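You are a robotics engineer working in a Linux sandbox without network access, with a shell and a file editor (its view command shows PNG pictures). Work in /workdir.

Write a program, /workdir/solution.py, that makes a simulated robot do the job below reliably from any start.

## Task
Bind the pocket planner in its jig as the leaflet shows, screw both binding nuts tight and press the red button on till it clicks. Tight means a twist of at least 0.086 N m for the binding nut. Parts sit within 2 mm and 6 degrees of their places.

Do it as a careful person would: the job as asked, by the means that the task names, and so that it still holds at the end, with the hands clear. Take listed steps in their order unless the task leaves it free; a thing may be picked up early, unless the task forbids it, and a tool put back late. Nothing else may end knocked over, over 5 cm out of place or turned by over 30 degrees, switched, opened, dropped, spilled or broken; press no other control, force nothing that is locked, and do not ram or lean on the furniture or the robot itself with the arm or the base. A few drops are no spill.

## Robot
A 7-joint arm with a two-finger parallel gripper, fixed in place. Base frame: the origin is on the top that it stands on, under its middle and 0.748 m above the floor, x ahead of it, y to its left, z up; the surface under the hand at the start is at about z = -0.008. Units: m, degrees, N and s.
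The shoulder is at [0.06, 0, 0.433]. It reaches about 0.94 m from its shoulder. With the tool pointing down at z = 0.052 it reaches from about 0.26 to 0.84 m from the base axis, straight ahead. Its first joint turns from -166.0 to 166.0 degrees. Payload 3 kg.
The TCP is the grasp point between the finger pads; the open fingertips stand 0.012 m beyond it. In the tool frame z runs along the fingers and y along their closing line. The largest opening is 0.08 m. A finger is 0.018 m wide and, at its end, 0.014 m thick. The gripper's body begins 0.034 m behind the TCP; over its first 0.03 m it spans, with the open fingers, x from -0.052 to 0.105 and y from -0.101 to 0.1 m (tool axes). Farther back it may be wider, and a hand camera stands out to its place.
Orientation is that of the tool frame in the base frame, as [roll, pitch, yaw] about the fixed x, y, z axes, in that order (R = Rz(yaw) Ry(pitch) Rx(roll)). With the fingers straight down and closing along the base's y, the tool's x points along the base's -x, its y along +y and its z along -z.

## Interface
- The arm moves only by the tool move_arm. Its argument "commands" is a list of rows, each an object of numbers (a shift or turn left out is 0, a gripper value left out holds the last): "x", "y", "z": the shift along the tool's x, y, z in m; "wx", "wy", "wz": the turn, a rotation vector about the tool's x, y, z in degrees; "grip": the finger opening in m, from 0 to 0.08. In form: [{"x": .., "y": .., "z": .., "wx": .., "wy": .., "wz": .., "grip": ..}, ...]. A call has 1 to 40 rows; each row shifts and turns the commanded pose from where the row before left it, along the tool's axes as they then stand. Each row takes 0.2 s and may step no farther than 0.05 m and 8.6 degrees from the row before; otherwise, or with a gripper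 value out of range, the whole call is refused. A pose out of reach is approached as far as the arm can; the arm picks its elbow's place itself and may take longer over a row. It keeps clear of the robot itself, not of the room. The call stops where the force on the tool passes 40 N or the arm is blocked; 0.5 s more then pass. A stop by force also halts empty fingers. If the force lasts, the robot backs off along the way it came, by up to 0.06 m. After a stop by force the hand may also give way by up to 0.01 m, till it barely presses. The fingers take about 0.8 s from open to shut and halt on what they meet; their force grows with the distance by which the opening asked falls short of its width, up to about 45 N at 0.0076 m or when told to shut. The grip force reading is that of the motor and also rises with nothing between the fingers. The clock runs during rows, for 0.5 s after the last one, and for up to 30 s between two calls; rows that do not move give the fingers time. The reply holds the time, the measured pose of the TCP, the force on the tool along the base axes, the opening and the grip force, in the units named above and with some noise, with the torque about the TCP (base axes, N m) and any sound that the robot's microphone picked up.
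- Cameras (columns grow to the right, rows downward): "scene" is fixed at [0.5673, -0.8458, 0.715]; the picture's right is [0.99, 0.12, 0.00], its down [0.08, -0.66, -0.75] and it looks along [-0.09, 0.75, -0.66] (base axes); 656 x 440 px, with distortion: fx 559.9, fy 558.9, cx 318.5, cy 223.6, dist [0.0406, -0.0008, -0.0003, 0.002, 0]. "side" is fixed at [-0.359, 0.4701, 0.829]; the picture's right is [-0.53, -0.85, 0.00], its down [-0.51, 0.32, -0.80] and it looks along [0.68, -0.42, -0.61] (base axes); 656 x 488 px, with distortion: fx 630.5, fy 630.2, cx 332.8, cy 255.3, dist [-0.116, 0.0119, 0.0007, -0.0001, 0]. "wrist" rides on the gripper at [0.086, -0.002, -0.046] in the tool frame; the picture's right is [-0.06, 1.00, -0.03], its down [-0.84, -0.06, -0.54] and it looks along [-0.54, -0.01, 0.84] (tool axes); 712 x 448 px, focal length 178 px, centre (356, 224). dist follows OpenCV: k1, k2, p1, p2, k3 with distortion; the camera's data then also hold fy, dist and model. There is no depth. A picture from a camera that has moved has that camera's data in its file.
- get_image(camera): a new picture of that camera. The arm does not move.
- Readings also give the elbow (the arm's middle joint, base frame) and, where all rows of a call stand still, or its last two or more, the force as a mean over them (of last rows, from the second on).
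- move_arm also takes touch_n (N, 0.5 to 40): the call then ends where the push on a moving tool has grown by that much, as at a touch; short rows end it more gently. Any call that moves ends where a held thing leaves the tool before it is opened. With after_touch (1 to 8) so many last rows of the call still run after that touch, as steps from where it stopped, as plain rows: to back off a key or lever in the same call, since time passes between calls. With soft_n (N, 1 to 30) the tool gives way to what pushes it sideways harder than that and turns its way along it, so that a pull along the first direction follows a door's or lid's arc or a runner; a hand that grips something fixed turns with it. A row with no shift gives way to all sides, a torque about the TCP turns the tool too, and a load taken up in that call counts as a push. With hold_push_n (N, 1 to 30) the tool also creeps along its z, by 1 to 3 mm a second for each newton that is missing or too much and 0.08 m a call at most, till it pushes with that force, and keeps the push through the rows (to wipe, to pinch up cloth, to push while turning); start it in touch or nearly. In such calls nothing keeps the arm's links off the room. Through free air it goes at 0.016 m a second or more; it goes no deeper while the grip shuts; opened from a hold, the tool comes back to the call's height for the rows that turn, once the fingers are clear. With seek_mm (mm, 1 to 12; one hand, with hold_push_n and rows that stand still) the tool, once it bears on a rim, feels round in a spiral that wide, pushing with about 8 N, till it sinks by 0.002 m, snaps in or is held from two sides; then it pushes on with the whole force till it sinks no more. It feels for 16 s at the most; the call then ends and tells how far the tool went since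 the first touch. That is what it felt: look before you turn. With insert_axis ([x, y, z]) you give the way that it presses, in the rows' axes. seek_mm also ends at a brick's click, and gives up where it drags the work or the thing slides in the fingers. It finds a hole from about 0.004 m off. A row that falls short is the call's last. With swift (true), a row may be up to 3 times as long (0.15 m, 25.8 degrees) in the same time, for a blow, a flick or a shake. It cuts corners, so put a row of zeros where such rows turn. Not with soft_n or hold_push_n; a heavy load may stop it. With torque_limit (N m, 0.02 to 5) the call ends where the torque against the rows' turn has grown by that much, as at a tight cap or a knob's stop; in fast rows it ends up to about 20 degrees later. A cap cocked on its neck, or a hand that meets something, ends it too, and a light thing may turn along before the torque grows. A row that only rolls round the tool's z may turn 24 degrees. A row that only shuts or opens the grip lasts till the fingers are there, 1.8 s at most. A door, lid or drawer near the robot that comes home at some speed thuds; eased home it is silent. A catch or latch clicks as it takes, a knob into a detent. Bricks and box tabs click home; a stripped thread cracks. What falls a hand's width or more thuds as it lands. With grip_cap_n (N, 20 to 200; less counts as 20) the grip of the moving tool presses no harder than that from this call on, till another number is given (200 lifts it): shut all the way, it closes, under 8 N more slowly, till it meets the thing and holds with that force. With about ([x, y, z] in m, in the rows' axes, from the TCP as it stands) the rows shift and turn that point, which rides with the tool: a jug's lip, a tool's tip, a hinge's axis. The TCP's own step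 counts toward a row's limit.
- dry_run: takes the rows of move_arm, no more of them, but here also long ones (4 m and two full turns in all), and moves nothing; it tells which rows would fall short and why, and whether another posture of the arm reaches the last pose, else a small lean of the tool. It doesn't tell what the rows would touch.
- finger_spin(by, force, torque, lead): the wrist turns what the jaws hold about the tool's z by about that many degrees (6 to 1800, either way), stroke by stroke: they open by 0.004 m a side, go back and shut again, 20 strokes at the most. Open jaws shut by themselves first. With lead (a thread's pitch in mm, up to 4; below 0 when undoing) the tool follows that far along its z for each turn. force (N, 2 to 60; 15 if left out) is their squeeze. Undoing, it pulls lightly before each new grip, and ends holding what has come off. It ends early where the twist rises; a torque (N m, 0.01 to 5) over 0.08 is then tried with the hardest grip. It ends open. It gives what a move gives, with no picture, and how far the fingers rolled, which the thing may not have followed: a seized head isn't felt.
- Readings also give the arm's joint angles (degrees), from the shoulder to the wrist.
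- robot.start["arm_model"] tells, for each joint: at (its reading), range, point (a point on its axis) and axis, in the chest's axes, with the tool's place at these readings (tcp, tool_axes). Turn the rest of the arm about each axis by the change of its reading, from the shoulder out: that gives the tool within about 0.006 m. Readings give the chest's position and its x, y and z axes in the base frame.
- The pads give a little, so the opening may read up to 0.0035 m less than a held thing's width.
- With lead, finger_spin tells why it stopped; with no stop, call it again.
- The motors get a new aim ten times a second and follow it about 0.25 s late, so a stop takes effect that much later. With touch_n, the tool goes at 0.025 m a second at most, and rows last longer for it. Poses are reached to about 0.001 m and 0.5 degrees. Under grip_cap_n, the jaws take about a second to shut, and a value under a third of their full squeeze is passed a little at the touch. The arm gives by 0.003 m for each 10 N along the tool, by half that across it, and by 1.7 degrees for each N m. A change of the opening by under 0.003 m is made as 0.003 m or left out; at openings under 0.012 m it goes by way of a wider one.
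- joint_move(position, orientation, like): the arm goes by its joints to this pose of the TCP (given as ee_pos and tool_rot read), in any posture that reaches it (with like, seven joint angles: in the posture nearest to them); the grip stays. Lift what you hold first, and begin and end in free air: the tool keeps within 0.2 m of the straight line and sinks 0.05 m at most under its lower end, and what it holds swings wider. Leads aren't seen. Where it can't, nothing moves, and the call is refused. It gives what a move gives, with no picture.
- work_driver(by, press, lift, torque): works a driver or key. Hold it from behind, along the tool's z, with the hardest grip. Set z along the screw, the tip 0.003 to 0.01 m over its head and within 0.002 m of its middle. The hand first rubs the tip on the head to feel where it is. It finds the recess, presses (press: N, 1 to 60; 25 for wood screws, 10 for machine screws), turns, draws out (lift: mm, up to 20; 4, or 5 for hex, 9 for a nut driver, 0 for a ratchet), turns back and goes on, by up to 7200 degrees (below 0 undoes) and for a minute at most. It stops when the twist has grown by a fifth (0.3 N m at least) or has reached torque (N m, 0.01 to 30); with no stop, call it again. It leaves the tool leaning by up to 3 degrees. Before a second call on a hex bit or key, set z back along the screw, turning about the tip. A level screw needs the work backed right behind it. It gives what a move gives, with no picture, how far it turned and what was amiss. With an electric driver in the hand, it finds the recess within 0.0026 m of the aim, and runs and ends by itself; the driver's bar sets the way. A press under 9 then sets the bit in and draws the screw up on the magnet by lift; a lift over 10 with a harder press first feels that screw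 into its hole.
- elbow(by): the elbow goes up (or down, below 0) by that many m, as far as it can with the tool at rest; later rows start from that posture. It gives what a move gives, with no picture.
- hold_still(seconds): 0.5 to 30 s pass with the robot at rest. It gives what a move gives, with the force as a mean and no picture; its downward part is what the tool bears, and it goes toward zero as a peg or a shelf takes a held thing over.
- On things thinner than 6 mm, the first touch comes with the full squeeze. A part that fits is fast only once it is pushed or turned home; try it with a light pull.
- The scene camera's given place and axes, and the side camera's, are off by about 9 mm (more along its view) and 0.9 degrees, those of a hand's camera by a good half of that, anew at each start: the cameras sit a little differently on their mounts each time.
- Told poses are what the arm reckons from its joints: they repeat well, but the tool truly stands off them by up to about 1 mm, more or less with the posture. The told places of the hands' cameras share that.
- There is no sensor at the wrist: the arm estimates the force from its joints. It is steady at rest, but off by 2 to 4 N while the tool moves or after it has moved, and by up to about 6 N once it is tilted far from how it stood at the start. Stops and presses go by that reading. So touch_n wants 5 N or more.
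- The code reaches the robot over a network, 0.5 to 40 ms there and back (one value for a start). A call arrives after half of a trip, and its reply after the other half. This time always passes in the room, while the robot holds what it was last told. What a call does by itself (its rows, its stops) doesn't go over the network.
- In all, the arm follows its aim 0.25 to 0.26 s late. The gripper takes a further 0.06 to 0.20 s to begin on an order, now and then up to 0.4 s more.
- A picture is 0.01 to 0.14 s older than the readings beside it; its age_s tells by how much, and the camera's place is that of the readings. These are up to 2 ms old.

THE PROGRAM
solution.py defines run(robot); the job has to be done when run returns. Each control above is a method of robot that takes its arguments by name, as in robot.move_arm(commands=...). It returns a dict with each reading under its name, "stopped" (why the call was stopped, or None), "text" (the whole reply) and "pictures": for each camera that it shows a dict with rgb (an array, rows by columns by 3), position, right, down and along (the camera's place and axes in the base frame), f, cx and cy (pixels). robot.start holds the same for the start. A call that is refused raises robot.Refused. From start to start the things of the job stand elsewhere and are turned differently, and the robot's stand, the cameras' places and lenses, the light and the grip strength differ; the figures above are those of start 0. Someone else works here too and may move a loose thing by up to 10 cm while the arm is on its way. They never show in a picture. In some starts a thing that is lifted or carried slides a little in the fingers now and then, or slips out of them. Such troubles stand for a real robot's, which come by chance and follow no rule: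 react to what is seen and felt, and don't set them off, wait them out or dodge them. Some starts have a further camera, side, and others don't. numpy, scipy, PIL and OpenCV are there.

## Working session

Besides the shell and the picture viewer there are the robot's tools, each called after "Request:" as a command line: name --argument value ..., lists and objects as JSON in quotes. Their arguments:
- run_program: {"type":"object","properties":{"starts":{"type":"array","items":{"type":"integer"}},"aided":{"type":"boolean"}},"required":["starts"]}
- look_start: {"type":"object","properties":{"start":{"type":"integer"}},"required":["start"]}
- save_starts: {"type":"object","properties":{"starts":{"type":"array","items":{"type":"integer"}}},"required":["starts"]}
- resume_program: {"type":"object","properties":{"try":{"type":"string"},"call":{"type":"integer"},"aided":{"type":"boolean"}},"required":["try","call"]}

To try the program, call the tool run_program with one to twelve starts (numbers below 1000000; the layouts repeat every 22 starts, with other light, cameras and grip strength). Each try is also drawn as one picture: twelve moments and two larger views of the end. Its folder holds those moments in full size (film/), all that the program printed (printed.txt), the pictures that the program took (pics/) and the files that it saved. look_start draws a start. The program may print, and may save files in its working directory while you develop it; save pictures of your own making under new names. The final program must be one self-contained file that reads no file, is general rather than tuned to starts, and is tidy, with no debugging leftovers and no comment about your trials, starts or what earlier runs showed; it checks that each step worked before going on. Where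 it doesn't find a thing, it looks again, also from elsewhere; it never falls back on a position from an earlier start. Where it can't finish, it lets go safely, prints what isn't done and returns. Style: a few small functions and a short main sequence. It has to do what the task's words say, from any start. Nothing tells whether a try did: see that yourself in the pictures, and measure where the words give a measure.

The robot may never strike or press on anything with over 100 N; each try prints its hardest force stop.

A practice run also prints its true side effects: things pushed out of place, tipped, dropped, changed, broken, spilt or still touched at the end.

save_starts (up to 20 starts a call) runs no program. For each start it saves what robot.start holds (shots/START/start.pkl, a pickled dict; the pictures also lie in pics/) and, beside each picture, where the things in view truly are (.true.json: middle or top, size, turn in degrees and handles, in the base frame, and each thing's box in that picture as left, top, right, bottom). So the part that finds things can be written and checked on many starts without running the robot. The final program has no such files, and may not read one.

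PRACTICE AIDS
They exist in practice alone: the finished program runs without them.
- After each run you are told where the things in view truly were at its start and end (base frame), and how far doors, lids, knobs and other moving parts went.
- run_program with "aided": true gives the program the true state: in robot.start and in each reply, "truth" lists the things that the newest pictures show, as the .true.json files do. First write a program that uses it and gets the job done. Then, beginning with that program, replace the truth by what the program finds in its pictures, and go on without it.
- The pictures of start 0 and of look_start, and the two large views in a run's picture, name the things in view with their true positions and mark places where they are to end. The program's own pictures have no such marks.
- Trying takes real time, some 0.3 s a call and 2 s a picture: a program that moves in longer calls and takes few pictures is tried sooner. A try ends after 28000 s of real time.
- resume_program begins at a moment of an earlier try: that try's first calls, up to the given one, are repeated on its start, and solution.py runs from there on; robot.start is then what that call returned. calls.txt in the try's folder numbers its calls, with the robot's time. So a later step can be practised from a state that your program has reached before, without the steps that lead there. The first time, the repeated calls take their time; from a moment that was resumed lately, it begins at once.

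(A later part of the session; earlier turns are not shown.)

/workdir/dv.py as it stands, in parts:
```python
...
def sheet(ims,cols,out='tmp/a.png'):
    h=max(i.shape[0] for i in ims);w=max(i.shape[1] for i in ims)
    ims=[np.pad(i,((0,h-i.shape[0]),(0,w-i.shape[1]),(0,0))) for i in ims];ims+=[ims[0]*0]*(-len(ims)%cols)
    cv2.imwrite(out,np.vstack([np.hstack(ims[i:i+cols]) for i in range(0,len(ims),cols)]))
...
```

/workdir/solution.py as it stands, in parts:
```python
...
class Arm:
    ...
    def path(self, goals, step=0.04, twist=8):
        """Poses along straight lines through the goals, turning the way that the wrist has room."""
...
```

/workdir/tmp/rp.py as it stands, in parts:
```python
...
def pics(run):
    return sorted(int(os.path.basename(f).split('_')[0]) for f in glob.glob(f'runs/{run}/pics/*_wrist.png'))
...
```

```bash
cd /workdir && sed -n 1,30p solution.py; grep -nE 'open\(|truth|say\(|pickle|imwrite' solution.py; grep -n '#' solution.py | head -30; cmp solution.py old/final_059.py && echo same
```

```text
"""Bind the pocket planner: stack it in the jig, screw on the nuts, press on the button.

Every part is measured by fitting the edges of a small model to the hand camera's pictures.
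Poses are 4 x 4 matrices in metres. Models are in nominal millimetres, with z up from the
part's underside; their true scale is measured together with the camera's mount.
"""
from collections import namedtuple
from contextlib import suppress
from copy import copy
from functools import cache, partial
from heapq import heappop, heappush
from itertools import chain, islice, product

import cv2
import numpy as np
from numpy.linalg import inv, norm
from scipy.optimize import linear_sum_assignment, minimize
from scipy.spatial.transform import Rotation


class Trouble(Exception):
    """A step did not work."""


# ---------------------------------------------------------------- geometry

def shift(x=0.0, y=0.0, z=0.0):
    pose = np.eye(4)
    pose[:3, 3] = x, y, z
    return pose
25:# ---------------------------------------------------------------- geometry
119:# ---------------------------------------------------------------- models
171:# Rough tints: log of red / green, log of blue / green, a quarter of the log of brightness.
176:# The directions of those tints, in degrees, as the leaflet prints them.
180:# ---------------------------------------------------------------- seeing
538:# ---------------------------------------------------------------- moving
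750:# ---------------------------------------------------------------- room on the desk
752:# A sheet is dragged by pressing on a spot and pulling (both in its own millimetres), or swivelled by an angle.
845:# ---------------------------------------------------------------- the workplace
1232:# ---------------------------------------------------------------- stacking the sheets
1234:# A grasp pinches a width at a spot (in the sheet's millimetres, z from its face), with the hand at three angles.
1626:# ---------------------------------------------------------------- the nuts and the button
1847:# ---------------------------------------------------------------- the job
same
```

Request:
run_program --starts '[248,249,251,252,253,254,255,257,258,259,260,261]'

```text
start 248: the program ran to its end; ended at 1378 s after 653 calls; force stops 0; side effects: none; picture: runs/061_start248/film.png
truly, at the start (base frame, m): binding jig middle [0.262, 0.355, 0.009], turned -89.0 degrees; back cover middle [0.171, 0.498, 0.03], turned -156.0 degrees; page block middle [0.286, 0.695, 0.012], turned 115.0 degrees; pink divider middle [0.345, 0.115, 0.011], turned -79.0 degrees; page block middle [0.213, 0.018, 0.012], turned -100.0 degrees; purple divider middle [0.192, 0.191, 0.011], turned -91.0 degrees; page block middle [0.307, 0.52, 0.012], turned -82.0 degrees; green divider middle [0.203, 0.108, 0.011], turned 82.0 degrees; page block middle [0.142, 0.678, 0.012], turned -96.0 degrees; yellow divider middle [0.355, 0.024, 0.011], turned -88.0 degrees; page block middle [0.148, 0.591, 0.012], turned -73.0 degrees; orange divider middle [0.332, 0.209, 0.011], turned -90.0 degrees; front cover middle [0.29, 0.611, 0.013], turned -79.0 degrees; binding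 nut middle [0.107, 0.378, 0.007], turned -114.0 degrees; binding nut middle [0.126, 0.293, 0.007], turned 173.0 degrees; cover button middle [0.107, 0.341, 0.006], turned -158.0 degrees
truly, at the end (base frame, m): binding jig middle [0.263, 0.355, 0.009], turned -89.0 degrees; back cover middle [0.263, 0.354, 0.041], turned -89.0 degrees; page block middle [0.264, 0.354, 0.036], turned -89.0 degrees; pink divider middle [0.259, 0.354, 0.028], turned -88.0 degrees; page block middle [0.263, 0.355, 0.047], turned -89.0 degrees; purple divider middle [0.26, 0.355, 0.033], turned -89.0 degrees; page block middle [0.263, 0.354, 0.025], turned -88.0 degrees; green divider middle [0.26, 0.354, 0.039], turned -89.0 degrees; page block middle [0.263, 0.355, 0.041], turned -89.0 degrees; yellow divider middle [0.259, 0.355, 0.044], turned -89.0 degrees; page block middle [0.263, 0.354, 0.031], turned -89.0 degrees; orange divider middle [0.259, 0.355, 0.049], turned -89.0 degrees; front cover middle [0.263, 0.355, 0.053], turned -88.0 degrees; binding nut middle [0.234, 0.372, 0.058], turned 84.0 degrees; binding nut middle [0.292, 0.373, 0.058], turned -2.0 degrees; cover button middle [0.263, 0.343, 0.058], turned -166.0 degrees
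The planner is bound.

start 249: the program ran to its end; ended at 1365 s after 624 calls; force stops 0; side effects: none; picture: runs/061_start249/film.png
truly, at the start (base frame, m): binding jig middle [0.533, -0.07, 0.011], turned -56.0 degrees; back cover middle [0.317, -0.105, 0.026], turned 166.0 degrees; page block middle [0.673, -0.405, 0.012], turned -55.0 degrees; pink divider middle [0.649, -0.198, 0.011], turned 123.0 degrees; page block middle [0.369, 0.102, 0.012], turned -54.0 degrees; purple divider middle [0.61, -0.35, 0.011], turned -39.0 degrees; page block middle [0.44, 0.049, 0.012], turned 140.0 degrees; green divider middle [0.552, -0.291, 0.011], turned -39.0 degrees; page block middle [0.225, 0.055, 0.012], turned 140.0 degrees; yellow divider middle [0.706, -0.247, 0.011], turned 130.0 degrees; page block middle [0.289, 0.006, 0.012], turned 134.0 degrees; orange divider middle [0.767, -0.309, 0.011], turned 157.0 degrees; front cover middle [0.306, 0.155, 0.014], turned -47.0 degrees; binding nut middle [0.389, -0.138, 0.009], turned -22.0 degrees; binding nut middle [0.449, -0.186, 0.009], turned -131.0 degrees; cover button middle [0.403, -0.175, 0.008], turned 134.0 degrees
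truly, at the end (base frame, m): binding jig middle [0.533, -0.069, 0.011], turned -56.0 degrees; back cover middle [0.533, -0.07, 0.043], turned -57.0 degrees; page block middle [0.534, -0.069, 0.038], turned -57.0 degrees; pink divider middle [0.531, -0.071, 0.03], turned -57.0 degrees; page block middle [0.533, -0.069, 0.033], turned -56.0 degrees; purple divider middle [0.53, -0.072, 0.035], turned -57.0 degrees; page block middle [0.533, -0.07, 0.027], turned -57.0 degrees; green divider middle [0.531, -0.071, 0.041], turned -56.0 degrees; page block middle [0.533, -0.069, 0.049], turned -56.0 degrees; yellow divider middle [0.53, -0.071, 0.046], turned -56.0 degrees; page block middle [0.534, -0.069, 0.044], turned -56.0 degrees; orange divider middle [0.53, -0.072, 0.052], turned -56.0 degrees; front cover middle [0.533, -0.07, 0.055], turned -56.0 degrees; binding nut middle [0.547, -0.038, 0.061], turned 102.0 degrees; binding nut middle [0.499, -0.07, 0.061], turned -27.0 degrees; cover button middle [0.539, -0.08, 0.06], turned 102.0 degrees
The planner is bound.

start 251: the program ran to its end; ended at 1288 s after 610 calls; force stops 0; side effects: none; picture: runs/061_start251/film.png
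truly, at the start (base frame, m): binding jig middle [0.362, 0.383, 0.012], turned 16.0 degrees; back cover middle [0.201, 0.297, 0.032], turned -147.0 degrees; page block middle [0.019, 0.421, 0.015], turned 15.0 degrees; pink divider middle [0.661, 0.475, 0.013], turned -154.0 degrees; page block middle [0.106, 0.425, 0.015], turned 5.0 degrees; purple divider middle [0.517, 0.302, 0.013], turned -164.0 degrees; page block middle [0.187, 0.434, 0.015], turned -167.0 degrees; green divider middle [0.49, 0.44, 0.013], turned -171.0 degrees; page block middle [0.025, 0.283, 0.015], turned -157.0 degrees; yellow divider middle [0.573, 0.453, 0.013], turned -160.0 degrees; page block middle [0.688, 0.34, 0.015], turned 162.0 degrees; orange divider middle [0.61, 0.311, 0.013], turned 160.0 degrees; front cover middle [0.116, 0.289, 0.016], turned 19.0 degrees; binding nut middle [0.33, 0.243, 0.01], turned -111.0 degrees; binding nut middle [0.409, 0.241, 0.01], turned -118.0 degrees; cover button middle [0.361, 0.233, 0.009], turned 73.0 degrees
truly, at the end (base frame, m): binding jig middle [0.362, 0.383, 0.012], turned 16.0 degrees; back cover middle [0.362, 0.383, 0.042], turned 16.0 degrees; page block middle [0.363, 0.384, 0.043], turned 16.0 degrees; pink divider middle [0.363, 0.38, 0.03], turned 16.0 degrees; page block middle [0.362, 0.383, 0.032], turned 16.0 degrees; purple divider middle [0.363, 0.38, 0.035], turned 16.0 degrees; page block middle [0.362, 0.383, 0.027], turned 16.0 degrees; green divider middle [0.363, 0.38, 0.04], turned 16.0 degrees; page block middle [0.363, 0.383, 0.048], turned 16.0 degrees; yellow divider middle [0.364, 0.38, 0.045], turned 16.0 degrees; page block middle [0.362, 0.383, 0.038], turned 16.0 degrees; orange divider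 middle [0.364, 0.379, 0.051], turned 16.0 degrees; front cover middle [0.362, 0.383, 0.054], turned 16.0 degrees; binding nut middle [0.353, 0.352, 0.059], turned 141.0 degrees; binding nut middle [0.337, 0.405, 0.059], turned -24.0 degrees; cover button middle [0.373, 0.386, 0.058], turned 83.0 degrees
yellow divider: it slipped out of the fingers
The planner is bound.

start 252: the program ran to its end; ended at 1192 s after 571 calls; force stops 0; side effects: none; picture: runs/061_start252/film.png
truly, at the start (base frame, m): binding jig middle [0.471, 0.315, 0.012], turned -2.0 degrees; back cover middle [0.346, 0.139, 0.023], turned -173.0 degrees; page block middle [0.153, 0.385, 0.012], turned -15.0 degrees; pink divider middle [0.806, 0.314, 0.011], turned 174.0 degrees; page block middle [0.795, 0.177, 0.012], turned 152.0 degrees; purple divider middle [0.616, 0.188, 0.011], turned -26.0 degrees; page block middle [0.325, 0.363, 0.012], turned 20.0 degrees; green divider middle [0.631, 0.325, 0.011], turned 27.0 degrees; page block middle [0.131, 0.25, 0.012], turned -178.0 degrees; yellow divider middle [0.722, 0.321, 0.011], turned -179.0 degrees; page block middle [0.221, 0.236, 0.012], turned 171.0 degrees; orange divider middle [0.703, 0.183, 0.011], turned -23.0 degrees; front cover middle [0.236, 0.371, 0.014], turned 178.0 degrees; binding nut middle [0.431, 0.138, 0.009], turned 25.0 degrees; binding nut middle [0.526, 0.13, 0.009], turned 153.0 degrees; cover button middle [0.495, 0.135, 0.008], turned 135.0 degrees
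truly, at the end (base frame, m): binding jig middle [0.471, 0.315, 0.012], turned -2.0 degrees; back cover middle [0.471, 0.315, 0.045], turned -2.0 degrees; page block middle [0.471, 0.315, 0.034], turned -1.0 degrees; pink divider middle [0.47, 0.31, 0.032], turned -1.0 degrees; page block middle [0.471, 0.315, 0.04], turned -2.0 degrees; purple divider middle [0.47, 0.31, 0.037], turned -1.0 degrees; page block middle [0.471, 0.315, 0.029], turned -1.0 degrees; green divider middle [0.471, 0.31, 0.043], turned -1.0 degrees; page block middle [0.471, 0.315, 0.052], turned -1.0 degrees; yellow divider middle [0.471, 0.311, 0.049], turned -1.0 degrees; page block middle [0.471, 0.315, 0.046], turned -1.0 degrees; orange divider middle [0.471, 0.311, 0.055], turned -1.0 degrees; front cover middle [0.471, 0.314, 0.059], turned -1.0 degrees; binding nut middle [0.452, 0.346, 0.064], turned -60.0 degrees; binding nut middle [0.45, 0.284, 0.064], turned -151.0 degrees; cover button middle [0.483, 0.314, 0.063], turned -48.0 degrees
The planner is bound.

start 253: the program ran to its end; ended at 1412 s after 646 calls; force stops 0; side effects: none; picture: runs/061_start253/film.png
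truly, at the start (base frame, m): binding jig middle [0.432, -0.097, 0.011], turned -157.0 degrees; back cover middle [0.505, 0.1, 0.03], turned 37.0 degrees; page block middle [0.713, 0.132, 0.011], turned -154.0 degrees; pink divider middle [0.259, -0.264, 0.01], turned -160.0 degrees; page block middle [0.658, 0.073, 0.011], turned -152.0 degrees; purple divider middle [0.321, -0.211, 0.01], turned -155.0 degrees; page block middle [0.598, 0.012, 0.011], turned -139.0 degrees; green divider middle [0.173, -0.16, 0.01], turned 46.0 degrees; page block middle [0.112, -0.218, 0.011], turned 29.0 degrees; yellow divider middle [0.243, -0.108, 0.01], turned 41.0 degrees; page block middle [0.561, 0.165, 0.011], turned -140.0 degrees; orange divider middle [0.19, -0.316, 0.01], turned 26.0 degrees; front cover middle [0.62, 0.216, 0.012], turned 33.0 degrees; binding nut middle [0.351, 0.078, 0.008], turned 2.0 degrees; binding nut middle [0.321, 0.048, 0.008], turned 88.0 degrees; cover button middle [0.301, 0.01, 0.007], turned -25.0 degrees
truly, at the end (base frame, m): binding jig middle [0.432, -0.098, 0.011], turned -157.0 degrees; back cover middle [0.432, -0.098, 0.044], turned -157.0 degrees; page block middle [0.433, -0.097, 0.044], turned -157.0 degrees; pink divider middle [0.431, -0.094, 0.03], turned -157.0 degrees; page block middle [0.433, -0.098, 0.033], turned -157.0 degrees; purple divider middle [0.431, -0.094, 0.036], turned -157.0 degrees; page block middle [0.432, -0.098, 0.027], turned -158.0 degrees; green divider middle [0.431, -0.094, 0.042], turned -157.0 degrees; page block middle [0.433, -0.098, 0.05], turned -157.0 degrees; yellow divider middle [0.431, -0.094, 0.047], turned -157.0 degrees; page block middle [0.433, -0.097, 0.039], turned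 -157.0 degrees; orange divider middle [0.431, -0.094, 0.053], turned -157.0 degrees; front cover middle [0.433, -0.098, 0.057], turned -157.0 degrees; binding nut middle [0.438, -0.062, 0.062], turned 74.0 degrees; binding nut middle [0.462, -0.118, 0.062], turned -8.0 degrees; cover button middle [0.421, -0.103, 0.061], turned -72.0 degrees
The planner is bound.

start 254: the program ran to its end; ended at 1777 s after 1037 calls; force stops 1, the hardest at 40 N; side effects: none; picture: runs/061_start254/film.png
truly, at the start (base frame, m): binding jig middle [0.478, 0.302, 0.015], turned 15.0 degrees; back cover middle [0.356, 0.199, 0.036], turned 49.0 degrees; page block middle [0.17, 0.285, 0.017], turned 31.0 degrees; pink divider middle [0.736, 0.185, 0.015], turned -179.0 degrees; page block middle [0.258, 0.299, 0.017], turned 19.0 degrees; purple divider middle [0.643, 0.174, 0.015], turned -20.0 degrees; page block middle [0.822, 0.207, 0.017], turned -12.0 degrees; green divider middle [0.721, 0.333, 0.015], turned 22.0 degrees; page block middle [0.19, 0.142, 0.017], turned 15.0 degrees; yellow divider middle [0.808, 0.338, 0.015], turned 30.0 degrees; page block middle [0.276, 0.158, 0.017], turned -167.0 degrees; orange divider middle [0.629, 0.316, 0.015], turned -172.0 degrees; front cover middle [0.341, 0.313, 0.018], turned 21.0 degrees; binding nut middle [0.459, 0.16, 0.011], turned -65.0 degrees; binding nut middle [0.561, 0.169, 0.011], turned 144.0 degrees; cover button middle [0.512, 0.164, 0.01], turned -144.0 degrees
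truly, at the end (base frame, m): binding jig middle [0.478, 0.302, 0.015], turned 15.0 degrees; back cover middle [0.477, 0.302, 0.048], turned 15.0 degrees; page block middle [0.477, 0.303, 0.037], turned 15.0 degrees; pink divider middle [0.478, 0.299, 0.035], turned 15.0 degrees; page block middle [0.477, 0.303, 0.032], turned 15.0 degrees; purple divider middle [0.478, 0.299, 0.04], turned 15.0 degrees; page block middle [0.477, 0.303, 0.043], turned 15.0 degrees; green divider middle [0.478, 0.299, 0.046], turned 14.0 degrees; page block middle [0.477, 0.303, 0.054], turned 14.0 degrees; yellow divider middle [0.478, 0.299, 0.052], turned 15.0 degrees; page block middle [0.477, 0.303, 0.049], turned 15.0 degrees; orange divider middle [0.478, 0.299, 0.057], turned 15.0 degrees; front cover middle [0.477, 0.302, 0.061], turned 15.0 degrees; binding nut middle [0.45, 0.327, 0.067], turned -45.0 degrees; binding nut middle [0.466, 0.268, 0.067], turned -7.0 degrees; cover button middle [0.489, 0.305, 0.066], turned -132.0 degrees
page block: it slipped out of the fingers
page block: it slipped out of the fingers
page block: it slipped out of the fingers
The planner is bound.

start 255: the program ran to its end; ended at 1463 s after 737 calls; force stops 0; side effects: none; picture: runs/061_start255/film.png
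truly, at the start (base frame, m): binding jig middle [0.523, 0.24, 0.006], turned -4.0 degrees; back cover middle [0.363, 0.123, 0.026], turned -178.0 degrees; page block middle [0.823, 0.101, 0.008], turned -166.0 degrees; pink divider middle [0.744, 0.235, 0.007], turned 165.0 degrees; page block middle [0.261, 0.304, 0.008], turned -4.0 degrees; purple divider middle [0.651, 0.1, 0.007], turned -2.0 degrees; page block middle [0.35, 0.298, 0.008], turned 173.0 degrees; green divider middle [0.652, 0.228, 0.007], turned -172.0 degrees; page block middle [0.172, 0.173, 0.008], turned -10.0 degrees; yellow divider middle [0.827, 0.233, 0.007], turned -2.0 degrees; page block middle [0.26, 0.171, 0.008], turned 178.0 degrees; orange divider middle [0.734, 0.094, 0.007], turned -169.0 degrees; front cover middle [0.175, 0.307, 0.009], turned -178.0 degrees; binding nut middle [0.445, 0.083, 0.004], turned 105.0 degrees; binding nut middle [0.512, 0.084, 0.004], turned 175.0 degrees; cover button middle [0.555, 0.098, 0.003], turned 119.0 degrees
truly, at the end (base frame, m): binding jig middle [0.523, 0.24, 0.006], turned -4.0 degrees; back cover middle [0.523, 0.241, 0.037], turned -4.0 degrees; page block middle [0.523, 0.241, 0.033], turned -4.0 degrees; pink divider middle [0.523, 0.237, 0.025], turned -4.0 degrees; page block middle [0.523, 0.241, 0.027], turned -4.0 degrees; purple divider middle [0.523, 0.237, 0.03], turned -4.0 degrees; page block middle [0.523, 0.241, 0.022], turned -4.0 degrees; green divider middle [0.523, 0.237, 0.035], turned -4.0 degrees; page block middle [0.523, 0.241, 0.043], turned -4.0 degrees; yellow divider middle [0.522, 0.236, 0.041], turned -4.0 degrees; page block middle [0.523, 0.241, 0.038], turned -4.0 degrees; orange divider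 middle [0.522, 0.237, 0.046], turned -4.0 degrees; front cover middle [0.523, 0.241, 0.05], turned -4.0 degrees; binding nut middle [0.503, 0.213, 0.055], turned 98.0 degrees; binding nut middle [0.507, 0.27, 0.055], turned -9.0 degrees; cover button middle [0.534, 0.24, 0.054], turned 118.0 degrees
front cover: it slipped out of the fingers
The planner is bound.

start 257: the program ran to its end; ended at 1254 s after 602 calls; force stops 0; side effects: none; picture: runs/061_start257/film.png
truly, at the start (base frame, m): binding jig middle [0.535, -0.038, 0.017], turned -42.0 degrees; back cover middle [0.349, -0.036, 0.038], turned 126.0 degrees; page block middle [0.34, 0.224, 0.018], turned 121.0 degrees; pink divider middle [0.628, -0.329, 0.017], turned 151.0 degrees; page block middle [0.408, 0.155, 0.018], turned 150.0 degrees; purple divider middle [0.552, -0.272, 0.017], turned 120.0 degrees; page block middle [0.699, -0.378, 0.018], turned 136.0 degrees; green divider middle [0.794, -0.269, 0.017], turned -7.0 degrees; page block middle [0.236, 0.123, 0.018], turned 126.0 degrees; yellow divider middle [0.712, -0.208, 0.017], turned -23.0 degrees; page block middle [0.475, 0.079, 0.018], turned 147.0 degrees; orange divider middle [0.648, -0.154, 0.017], turned -36.0 degrees; front cover middle [0.296, 0.049, 0.02], turned 134.0 degrees; binding nut middle [0.372, -0.132, 0.013], turned -25.0 degrees; binding nut middle [0.418, -0.204, 0.013], turned 103.0 degrees; cover button middle [0.395, -0.161, 0.012], turned -90.0 degrees
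truly, at the end (base frame, m): binding jig middle [0.535, -0.038, 0.017], turned -42.0 degrees; back cover middle [0.535, -0.037, 0.051], turned -42.0 degrees; page block middle [0.535, -0.037, 0.045], turned -42.0 degrees; pink divider middle [0.532, -0.041, 0.037], turned -42.0 degrees; page block middle [0.535, -0.037, 0.04], turned -42.0 degrees; purple divider middle [0.532, -0.04, 0.043], turned -42.0 degrees; page block middle [0.535, -0.037, 0.051], turned -42.0 degrees; green divider middle [0.532, -0.04, 0.048], turned -42.0 degrees; page block middle [0.535, -0.037, 0.057], turned -42.0 degrees; yellow divider middle [0.532, -0.04, 0.054], turned -42.0 degrees; page block middle [0.535, -0.037, 0.034], turned -42.0 degrees; orange divider middle [0.532, -0.041, 0.06], turned -42.0 degrees; front cover middle [0.535, -0.038, 0.064], turned -42.0 degrees; binding nut middle [0.499, -0.047, 0.07], turned 73.0 degrees; binding nut middle [0.541, 0.0, 0.07], turned 34.0 degrees; cover button middle [0.544, -0.046, 0.069], turned 93.0 degrees
The planner is bound.

start 258: the program ran to its end; ended at 1235 s after 609 calls; force stops 0; side effects: none; picture: runs/061_start258/film.png
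truly, at the start (base frame, m): binding jig middle [0.35, 0.378, 0.007], turned 8.0 degrees; back cover middle [0.212, 0.276, 0.029], turned 10.0 degrees; page block middle [0.029, 0.403, 0.009], turned -20.0 degrees; pink divider middle [0.699, 0.398, 0.008], turned 163.0 degrees; page block middle [0.696, 0.257, 0.009], turned -17.0 degrees; purple divider middle [0.603, 0.255, 0.008], turned -18.0 degrees; page block middle [0.213, 0.408, 0.009], turned -8.0 degrees; green divider middle [0.608, 0.401, 0.008], turned -13.0 degrees; page block middle [0.031, 0.26, 0.009], turned -10.0 degrees; yellow divider middle [0.504, 0.263, 0.008], turned 10.0 degrees; page block middle [0.125, 0.267, 0.009], turned 10.0 degrees; orange divider middle [0.514, 0.407, 0.008], turned -9.0 degrees; front cover middle [0.12, 0.406, 0.011], turned -9.0 degrees; binding nut middle [0.308, 0.193, -0.004], turned -166.0 degrees; binding nut middle [0.38, 0.244, 0.004], turned -37.0 degrees; cover button middle [0.419, 0.233, 0.003], turned 162.0 degrees
truly, at the end (base frame, m): binding jig middle [0.35, 0.378, 0.007], turned 8.0 degrees; back cover middle [0.351, 0.378, 0.04], turned 8.0 degrees; page block middle [0.351, 0.379, 0.029], turned 8.0 degrees; pink divider middle [0.351, 0.375, 0.026], turned 8.0 degrees; page block middle [0.351, 0.379, 0.035], turned 8.0 degrees; purple divider middle [0.351, 0.375, 0.032], turned 8.0 degrees; page block middle [0.351, 0.378, 0.024], turned 8.0 degrees; green divider middle [0.351, 0.374, 0.038], turned 8.0 degrees; page block middle [0.35, 0.379, 0.046], turned 8.0 degrees; yellow divider middle [0.351, 0.375, 0.043], turned 8.0 degrees; page block middle [0.351, 0.378, 0.04], turned 8.0 degrees; orange divider middle [0.351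, 0.374, 0.049], turned 8.0 degrees; front cover middle [0.351, 0.378, 0.053], turned 8.0 degrees; binding nut middle [0.328, 0.405, 0.058], turned 110.0 degrees; binding nut middle [0.336, 0.346, 0.058], turned 44.0 degrees; cover button middle [0.362, 0.38, 0.057], turned -12.0 degrees
The planner is bound.

start 259: the program ran to its end; ended at 1640 s after 890 calls; force stops 0; side effects: none; picture: runs/061_start259/film.png
truly, at the start (base frame, m): binding jig middle [0.538, -0.05, 0.01], turned -59.0 degrees; back cover middle [0.314, -0.061, 0.027], turned 156.0 degrees; page block middle [0.323, 0.211, 0.012], turned 130.0 degrees; pink divider middle [0.535, -0.26, 0.011], turned 121.0 degrees; page block middle [0.397, 0.153, 0.012], turned 151.0 degrees; purple divider middle [0.777, -0.27, 0.011], turned -40.0 degrees; page block middle [0.456, 0.083, 0.012], turned -53.0 degrees; green divider middle [0.634, -0.15, 0.011], turned 138.0 degrees; page block middle [0.678, -0.377, 0.012], turned -46.0 degrees; yellow divider middle [0.709, -0.209, 0.011], turned 149.0 degrees; page block middle [0.288, 0.041, 0.012], turned -56.0 degrees; orange divider middle [0.603, -0.324, 0.011], turned -73.0 degrees; front cover middle [0.226, 0.107, 0.014], turned 123.0 degrees; binding nut middle [0.412, -0.074, 0.007], turned -14.0 degrees; binding nut middle [0.465, -0.179, 0.007], turned 86.0 degrees; cover button middle [0.418, -0.199, -0.002], turned -37.0 degrees
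truly, at the end (base frame, m): binding jig middle [0.538, -0.05, 0.01], turned -59.0 degrees; back cover middle [0.538, -0.05, 0.042], turned -59.0 degrees; page block middle [0.539, -0.049, 0.037], turned -58.0 degrees; pink divider middle [0.535, -0.051, 0.029], turned -59.0 degrees; page block middle [0.539, -0.049, 0.032], turned -58.0 degrees; purple divider middle [0.536, -0.051, 0.034], turned -58.0 degrees; page block middle [0.538, -0.05, 0.026], turned -59.0 degrees; green divider middle [0.536, -0.051, 0.04], turned -58.0 degrees; page block middle [0.539, -0.05, 0.043], turned -59.0 degrees; yellow divider middle [0.535, -0.052, 0.045], turned -59.0 degrees; page block middle [0.539, -0.05, 0.048], turned -59.0 degrees; orange divider middle [0.535, -0.052, 0.051], turned -58.0 degrees; front cover middle [0.538, -0.05, 0.055], turned -59.0 degrees; binding nut middle [0.554, -0.018, 0.06], turned -173.0 degrees; binding nut middle [0.503, -0.049, 0.06], turned 103.0 degrees; cover button middle [0.545, -0.06, 0.059], turned 142.0 degrees
pink divider: it slipped out of the fingers
purple divider: it slipped out of the fingers
purple divider: it slipped out of the fingers
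purple divider: it slipped out of the fingers
The planner is bound.

start 260: the program ran to its end; ended at 1179 s after 587 calls; force stops 0; side effects: none; picture: runs/061_start260/film.png
truly, at the start (base frame, m): binding jig middle [0.479, 0.238, 0.017], turned -9.0 degrees; back cover middle [0.334, 0.081, 0.03], turned 10.0 degrees; page block middle [0.192, 0.318, 0.017], turned -1.0 degrees; pink divider middle [0.729, 0.213, 0.016], turned -169.0 degrees; page block middle [0.276, 0.309, 0.017], turned -1.0 degrees; purple divider middle [0.682, 0.053, 0.016], turned 32.0 degrees; page block middle [0.363, 0.307, 0.017], turned 178.0 degrees; green divider middle [0.77, 0.081, 0.016], turned 21.0 degrees; page block middle [0.176, 0.189, 0.017], turned -9.0 degrees; yellow divider middle [0.649, 0.18, 0.016], turned 0.0 degrees; page block middle [0.845, 0.104, 0.017], turned 21.0 degrees; orange divider middle [0.809, 0.226, 0.016], turned 18.0 degrees; front cover middle [0.263, 0.178, 0.018], turned -9.0 degrees; binding nut middle [0.444, 0.06, 0.013], turned -154.0 degrees; binding nut middle [0.492, 0.077, 0.013], turned -28.0 degrees; cover button middle [0.56, 0.05, 0.012], turned 117.0 degrees
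truly, at the end (base frame, m): binding jig middle [0.479, 0.238, 0.017], turned -9.0 degrees; back cover middle [0.479, 0.239, 0.051], turned -8.0 degrees; page block middle [0.479, 0.239, 0.045], turned -8.0 degrees; pink divider middle [0.478, 0.234, 0.037], turned -8.0 degrees; page block middle [0.478, 0.238, 0.04], turned -8.0 degrees; purple divider middle [0.478, 0.235, 0.042], turned -8.0 degrees; page block middle [0.479, 0.239, 0.034], turned -9.0 degrees; green divider middle [0.478, 0.235, 0.048], turned -8.0 degrees; page block middle [0.479, 0.239, 0.057], turned -8.0 degrees; yellow divider middle [0.478, 0.235, 0.054], turned -8.0 degrees; page block middle [0.478, 0.239, 0.051], turned -9.0 degrees; orange divider middle [0.478, 0.234, 0.06], turned -8.0 degrees; front cover middle [0.478, 0.239, 0.064], turned -8.0 degrees; binding nut middle [0.455, 0.211, 0.069], turned -22.0 degrees; binding nut middle [0.464, 0.272, 0.069], turned -65.0 degrees; cover button middle [0.491, 0.237, 0.069], turned -66.0 degrees
The planner is bound.

start 261: the program ran to its end; ended at 1610 s after 854 calls; force stops 1, the hardest at 40 N; side effects: none; picture: runs/061_start261/film.png
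truly, at the start (base frame, m): binding jig middle [0.388, 0.378, 0.014], turned -7.0 degrees; back cover middle [0.238, 0.275, 0.034], turned 178.0 degrees; page block middle [0.725, 0.261, 0.015], turned 32.0 degrees; pink divider middle [0.545, 0.251, 0.014], turned 10.0 degrees; page block middle [0.154, 0.407, 0.015], turned 5.0 degrees; purple divider middle [0.639, 0.397, 0.014], turned 148.0 degrees; page block middle [0.245, 0.409, 0.015], turned -168.0 degrees; green divider middle [0.548, 0.399, 0.014], turned 169.0 degrees; page block middle [0.071, 0.262, 0.015], turned -8.0 degrees; yellow divider middle [0.63, 0.256, 0.014], turned 15.0 degrees; page block middle [0.16, 0.266, 0.015], turned 174.0 degrees; orange divider middle [0.721, 0.395, 0.014], turned 156.0 degrees; front cover middle [0.066, 0.4, 0.017], turned -7.0 degrees; binding nut middle [0.367, 0.237, 0.011], turned -16.0 degrees; binding nut middle [0.455, 0.2, 0.006], turned -3.0 degrees; cover button middle [0.401, 0.248, 0.01], turned -2.0 degrees
truly, at the end (base frame, m): binding jig middle [0.389, 0.378, 0.014], turned -7.0 degrees; back cover middle [0.389, 0.379, 0.046], turned -7.0 degrees; page block middle [0.389, 0.378, 0.041], turned -7.0 degrees; pink divider middle [0.388, 0.374, 0.033], turned -8.0 degrees; page block middle [0.389, 0.378, 0.035], turned -7.0 degrees; purple divider middle [0.388, 0.374, 0.038], turned -7.0 degrees; page block middle [0.389, 0.379, 0.03], turned -7.0 degrees; green divider middle [0.388, 0.374, 0.044], turned -7.0 degrees; page block middle [0.389, 0.378, 0.052], turned -7.0 degrees; yellow divider middle [0.388, 0.375, 0.049], turned -7.0 degrees; page block middle [0.388, 0.378, 0.046], turned -7.0 degrees; orange divider middle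 [0.389, 0.375, 0.055], turned -7.0 degrees; front cover middle [0.389, 0.378, 0.058], turned -7.0 degrees; binding nut middle [0.374, 0.41, 0.064], turned -62.0 degrees; binding nut middle [0.366, 0.352, 0.064], turned -1.0 degrees; cover button middle [0.401, 0.377, 0.063], turned -10.0 degrees
page block: it slipped out of the fingers
page block: the page block is not seen in the fingers
front cover: it slipped out of the fingers
The planner is bound.
```

```bash
cd /workdir && export PYTHONPATH=$PYTHONPATH:.:tmp && cmp solution.py old/final_059.py && echo same; awk '/def tighten/,/def fix/' solution.py; python3 - <<'E'
from rp import *
ims=[]
for r in sorted(glob.glob('runs/06[01]_*')):
    run=os.path.basename(r);n=pics(run)[-1]
    im=cv2.resize(cv2.imread(f'{r}/pics/{n:03d}_wrist.png')[20:448,142:570],(330,330),interpolation=cv2.INTER_AREA)
    cv2.putText(im,run[4:],(4,18),0,.6,(0,0,255),2);ims.append(im)
sheet(ims,5)
E
```

```text
same
    def tighten(self, post):
        """Spin a nut down its post; true if it stopped at the torque, down on the cover."""
        work, arm = self.work, self.arm
        gap = self.proud(NUT, post)
        hand = hand_at(place(work.stack_pose(work.stack + gap + 3, post)) + [0, 0, FINGERTIP], heading(work.jig) - 90)
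        arm.grip(self.opening)
        arm.settle(hand)
        tight = any(arm.spin(1800, 0.12) for _ in range(6)) and arm.spin(90, 0.14)
        arm.move(raised(arm.aim, 0.05), step=0.02)
        return tight and self.proud(NUT, post) < 1.5

    @patient
    def press(self, spot):
        """Press on the button with the shut fingertips, harder and harder; true if it clicked."""
        work, arm = self.work, self.arm
        hand = hand_at(place(work.stack_pose(work.stack + 9, spot)) + [0, 0, FINGERTIP], heading(work.jig) - 90)
        arm.grip(0)
        arm.move(raised(hand, 0.05), raised(hand, 0.012))
        arm.feel(raised(hand, -0.002))
        for _ in range(16):
            if arm.clicks or arm.reply["ft_force"][2] > 33:
                break
            arm.try_move(raised(arm.aim, -0.001), rest=2)
        arm.move(raised(hand, 0.06), step=0.02)
        return arm.clicks > 0

    def fix(self, part, spot, top, fasten):
```

View /workdir/tmp/a.png

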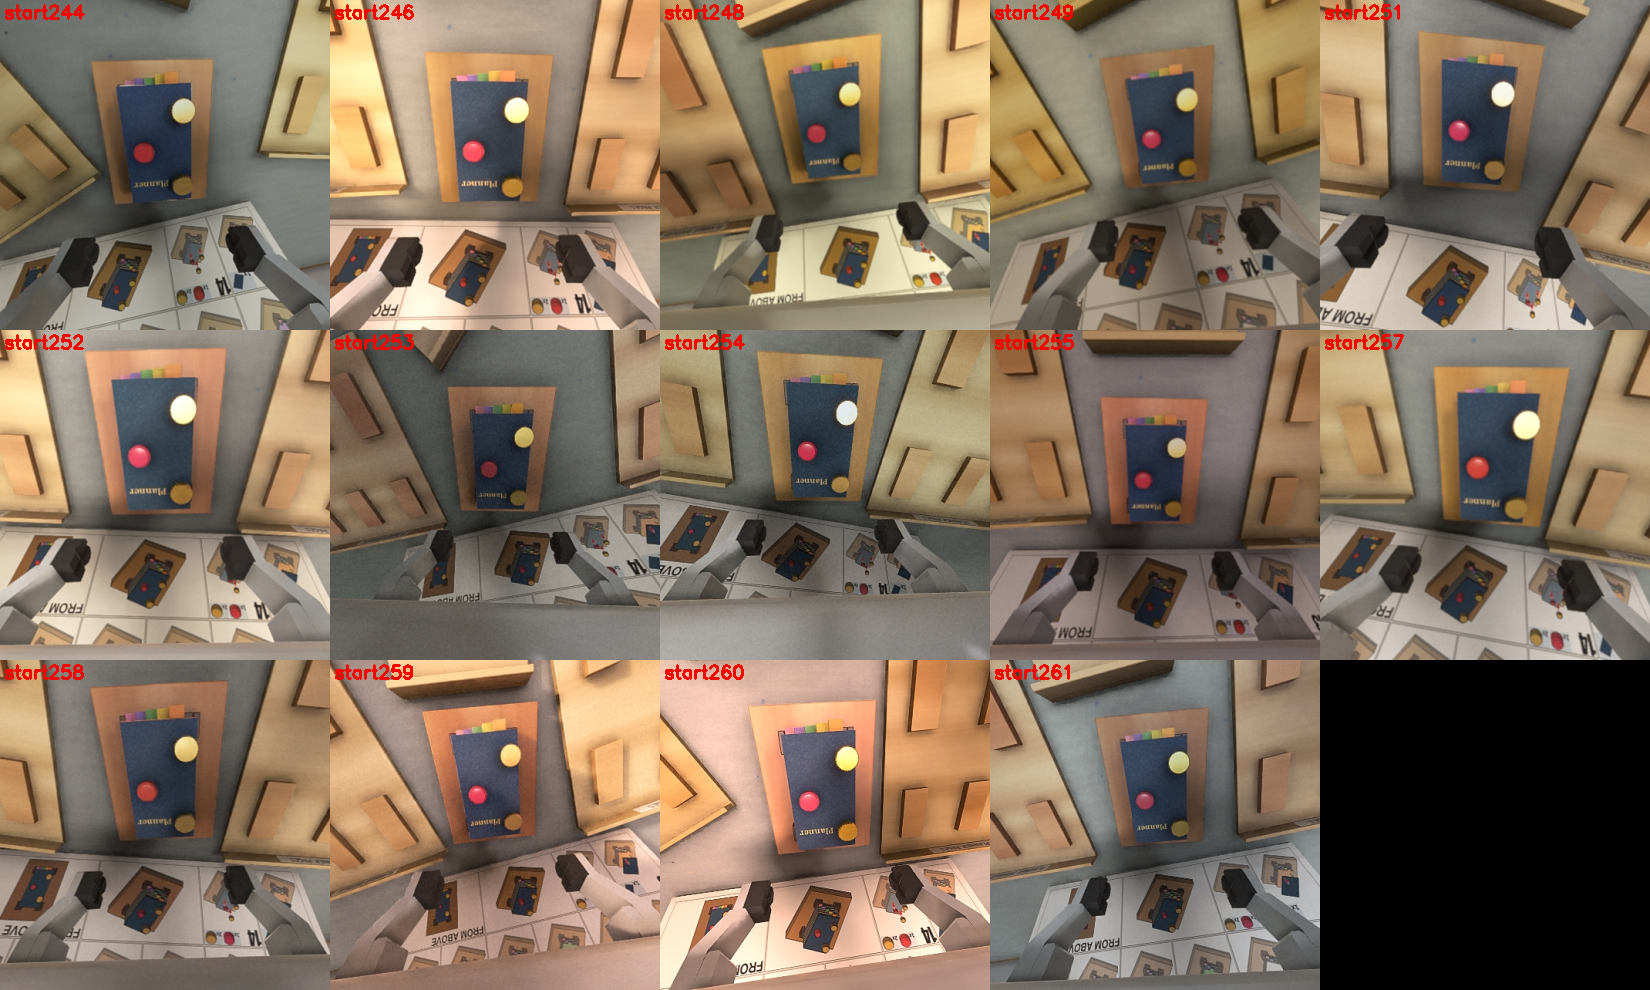

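View /workdir/runs/061_start254/film.png

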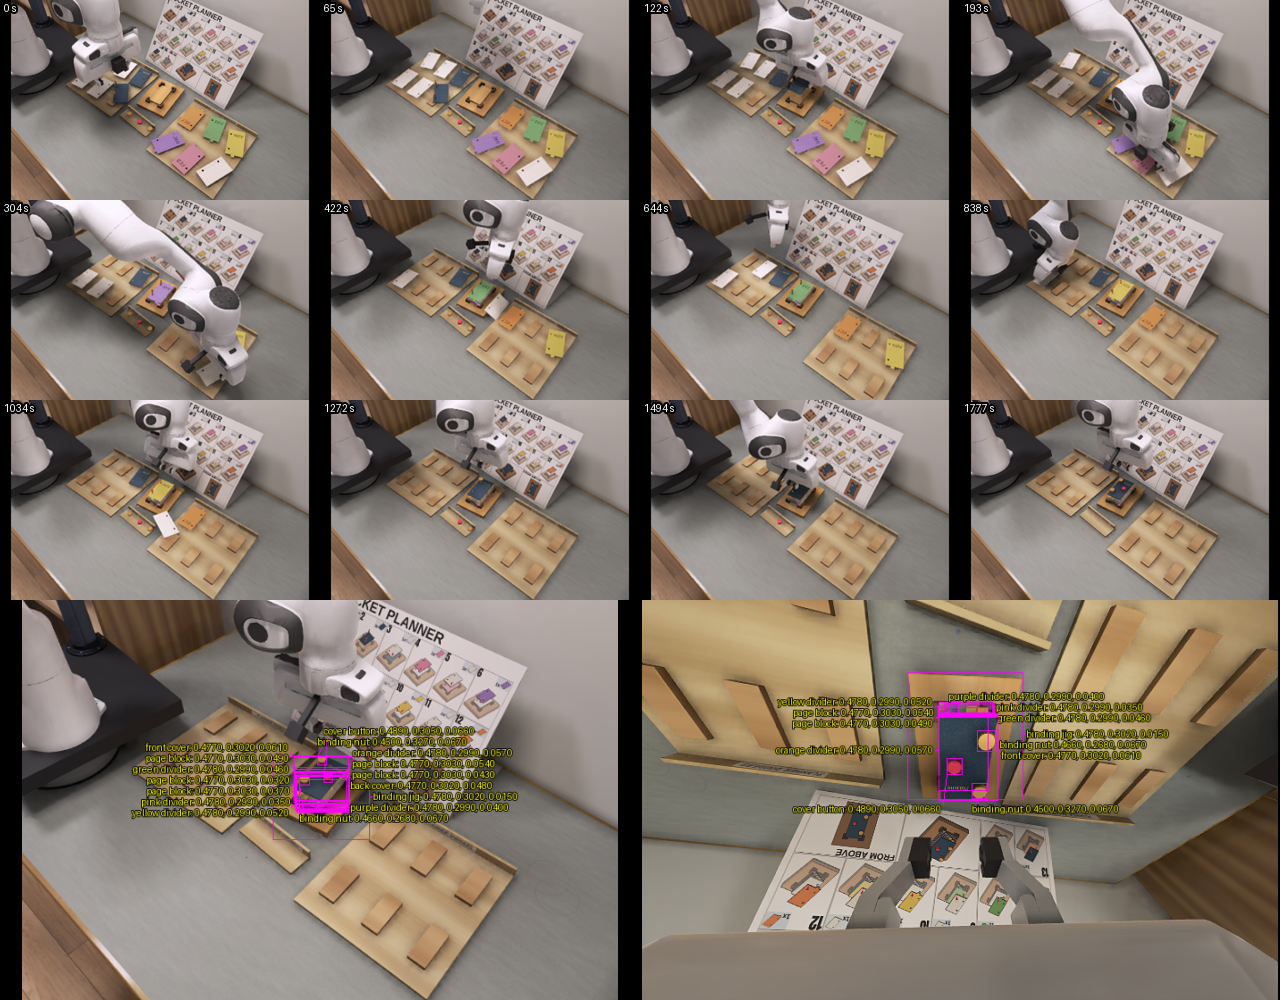

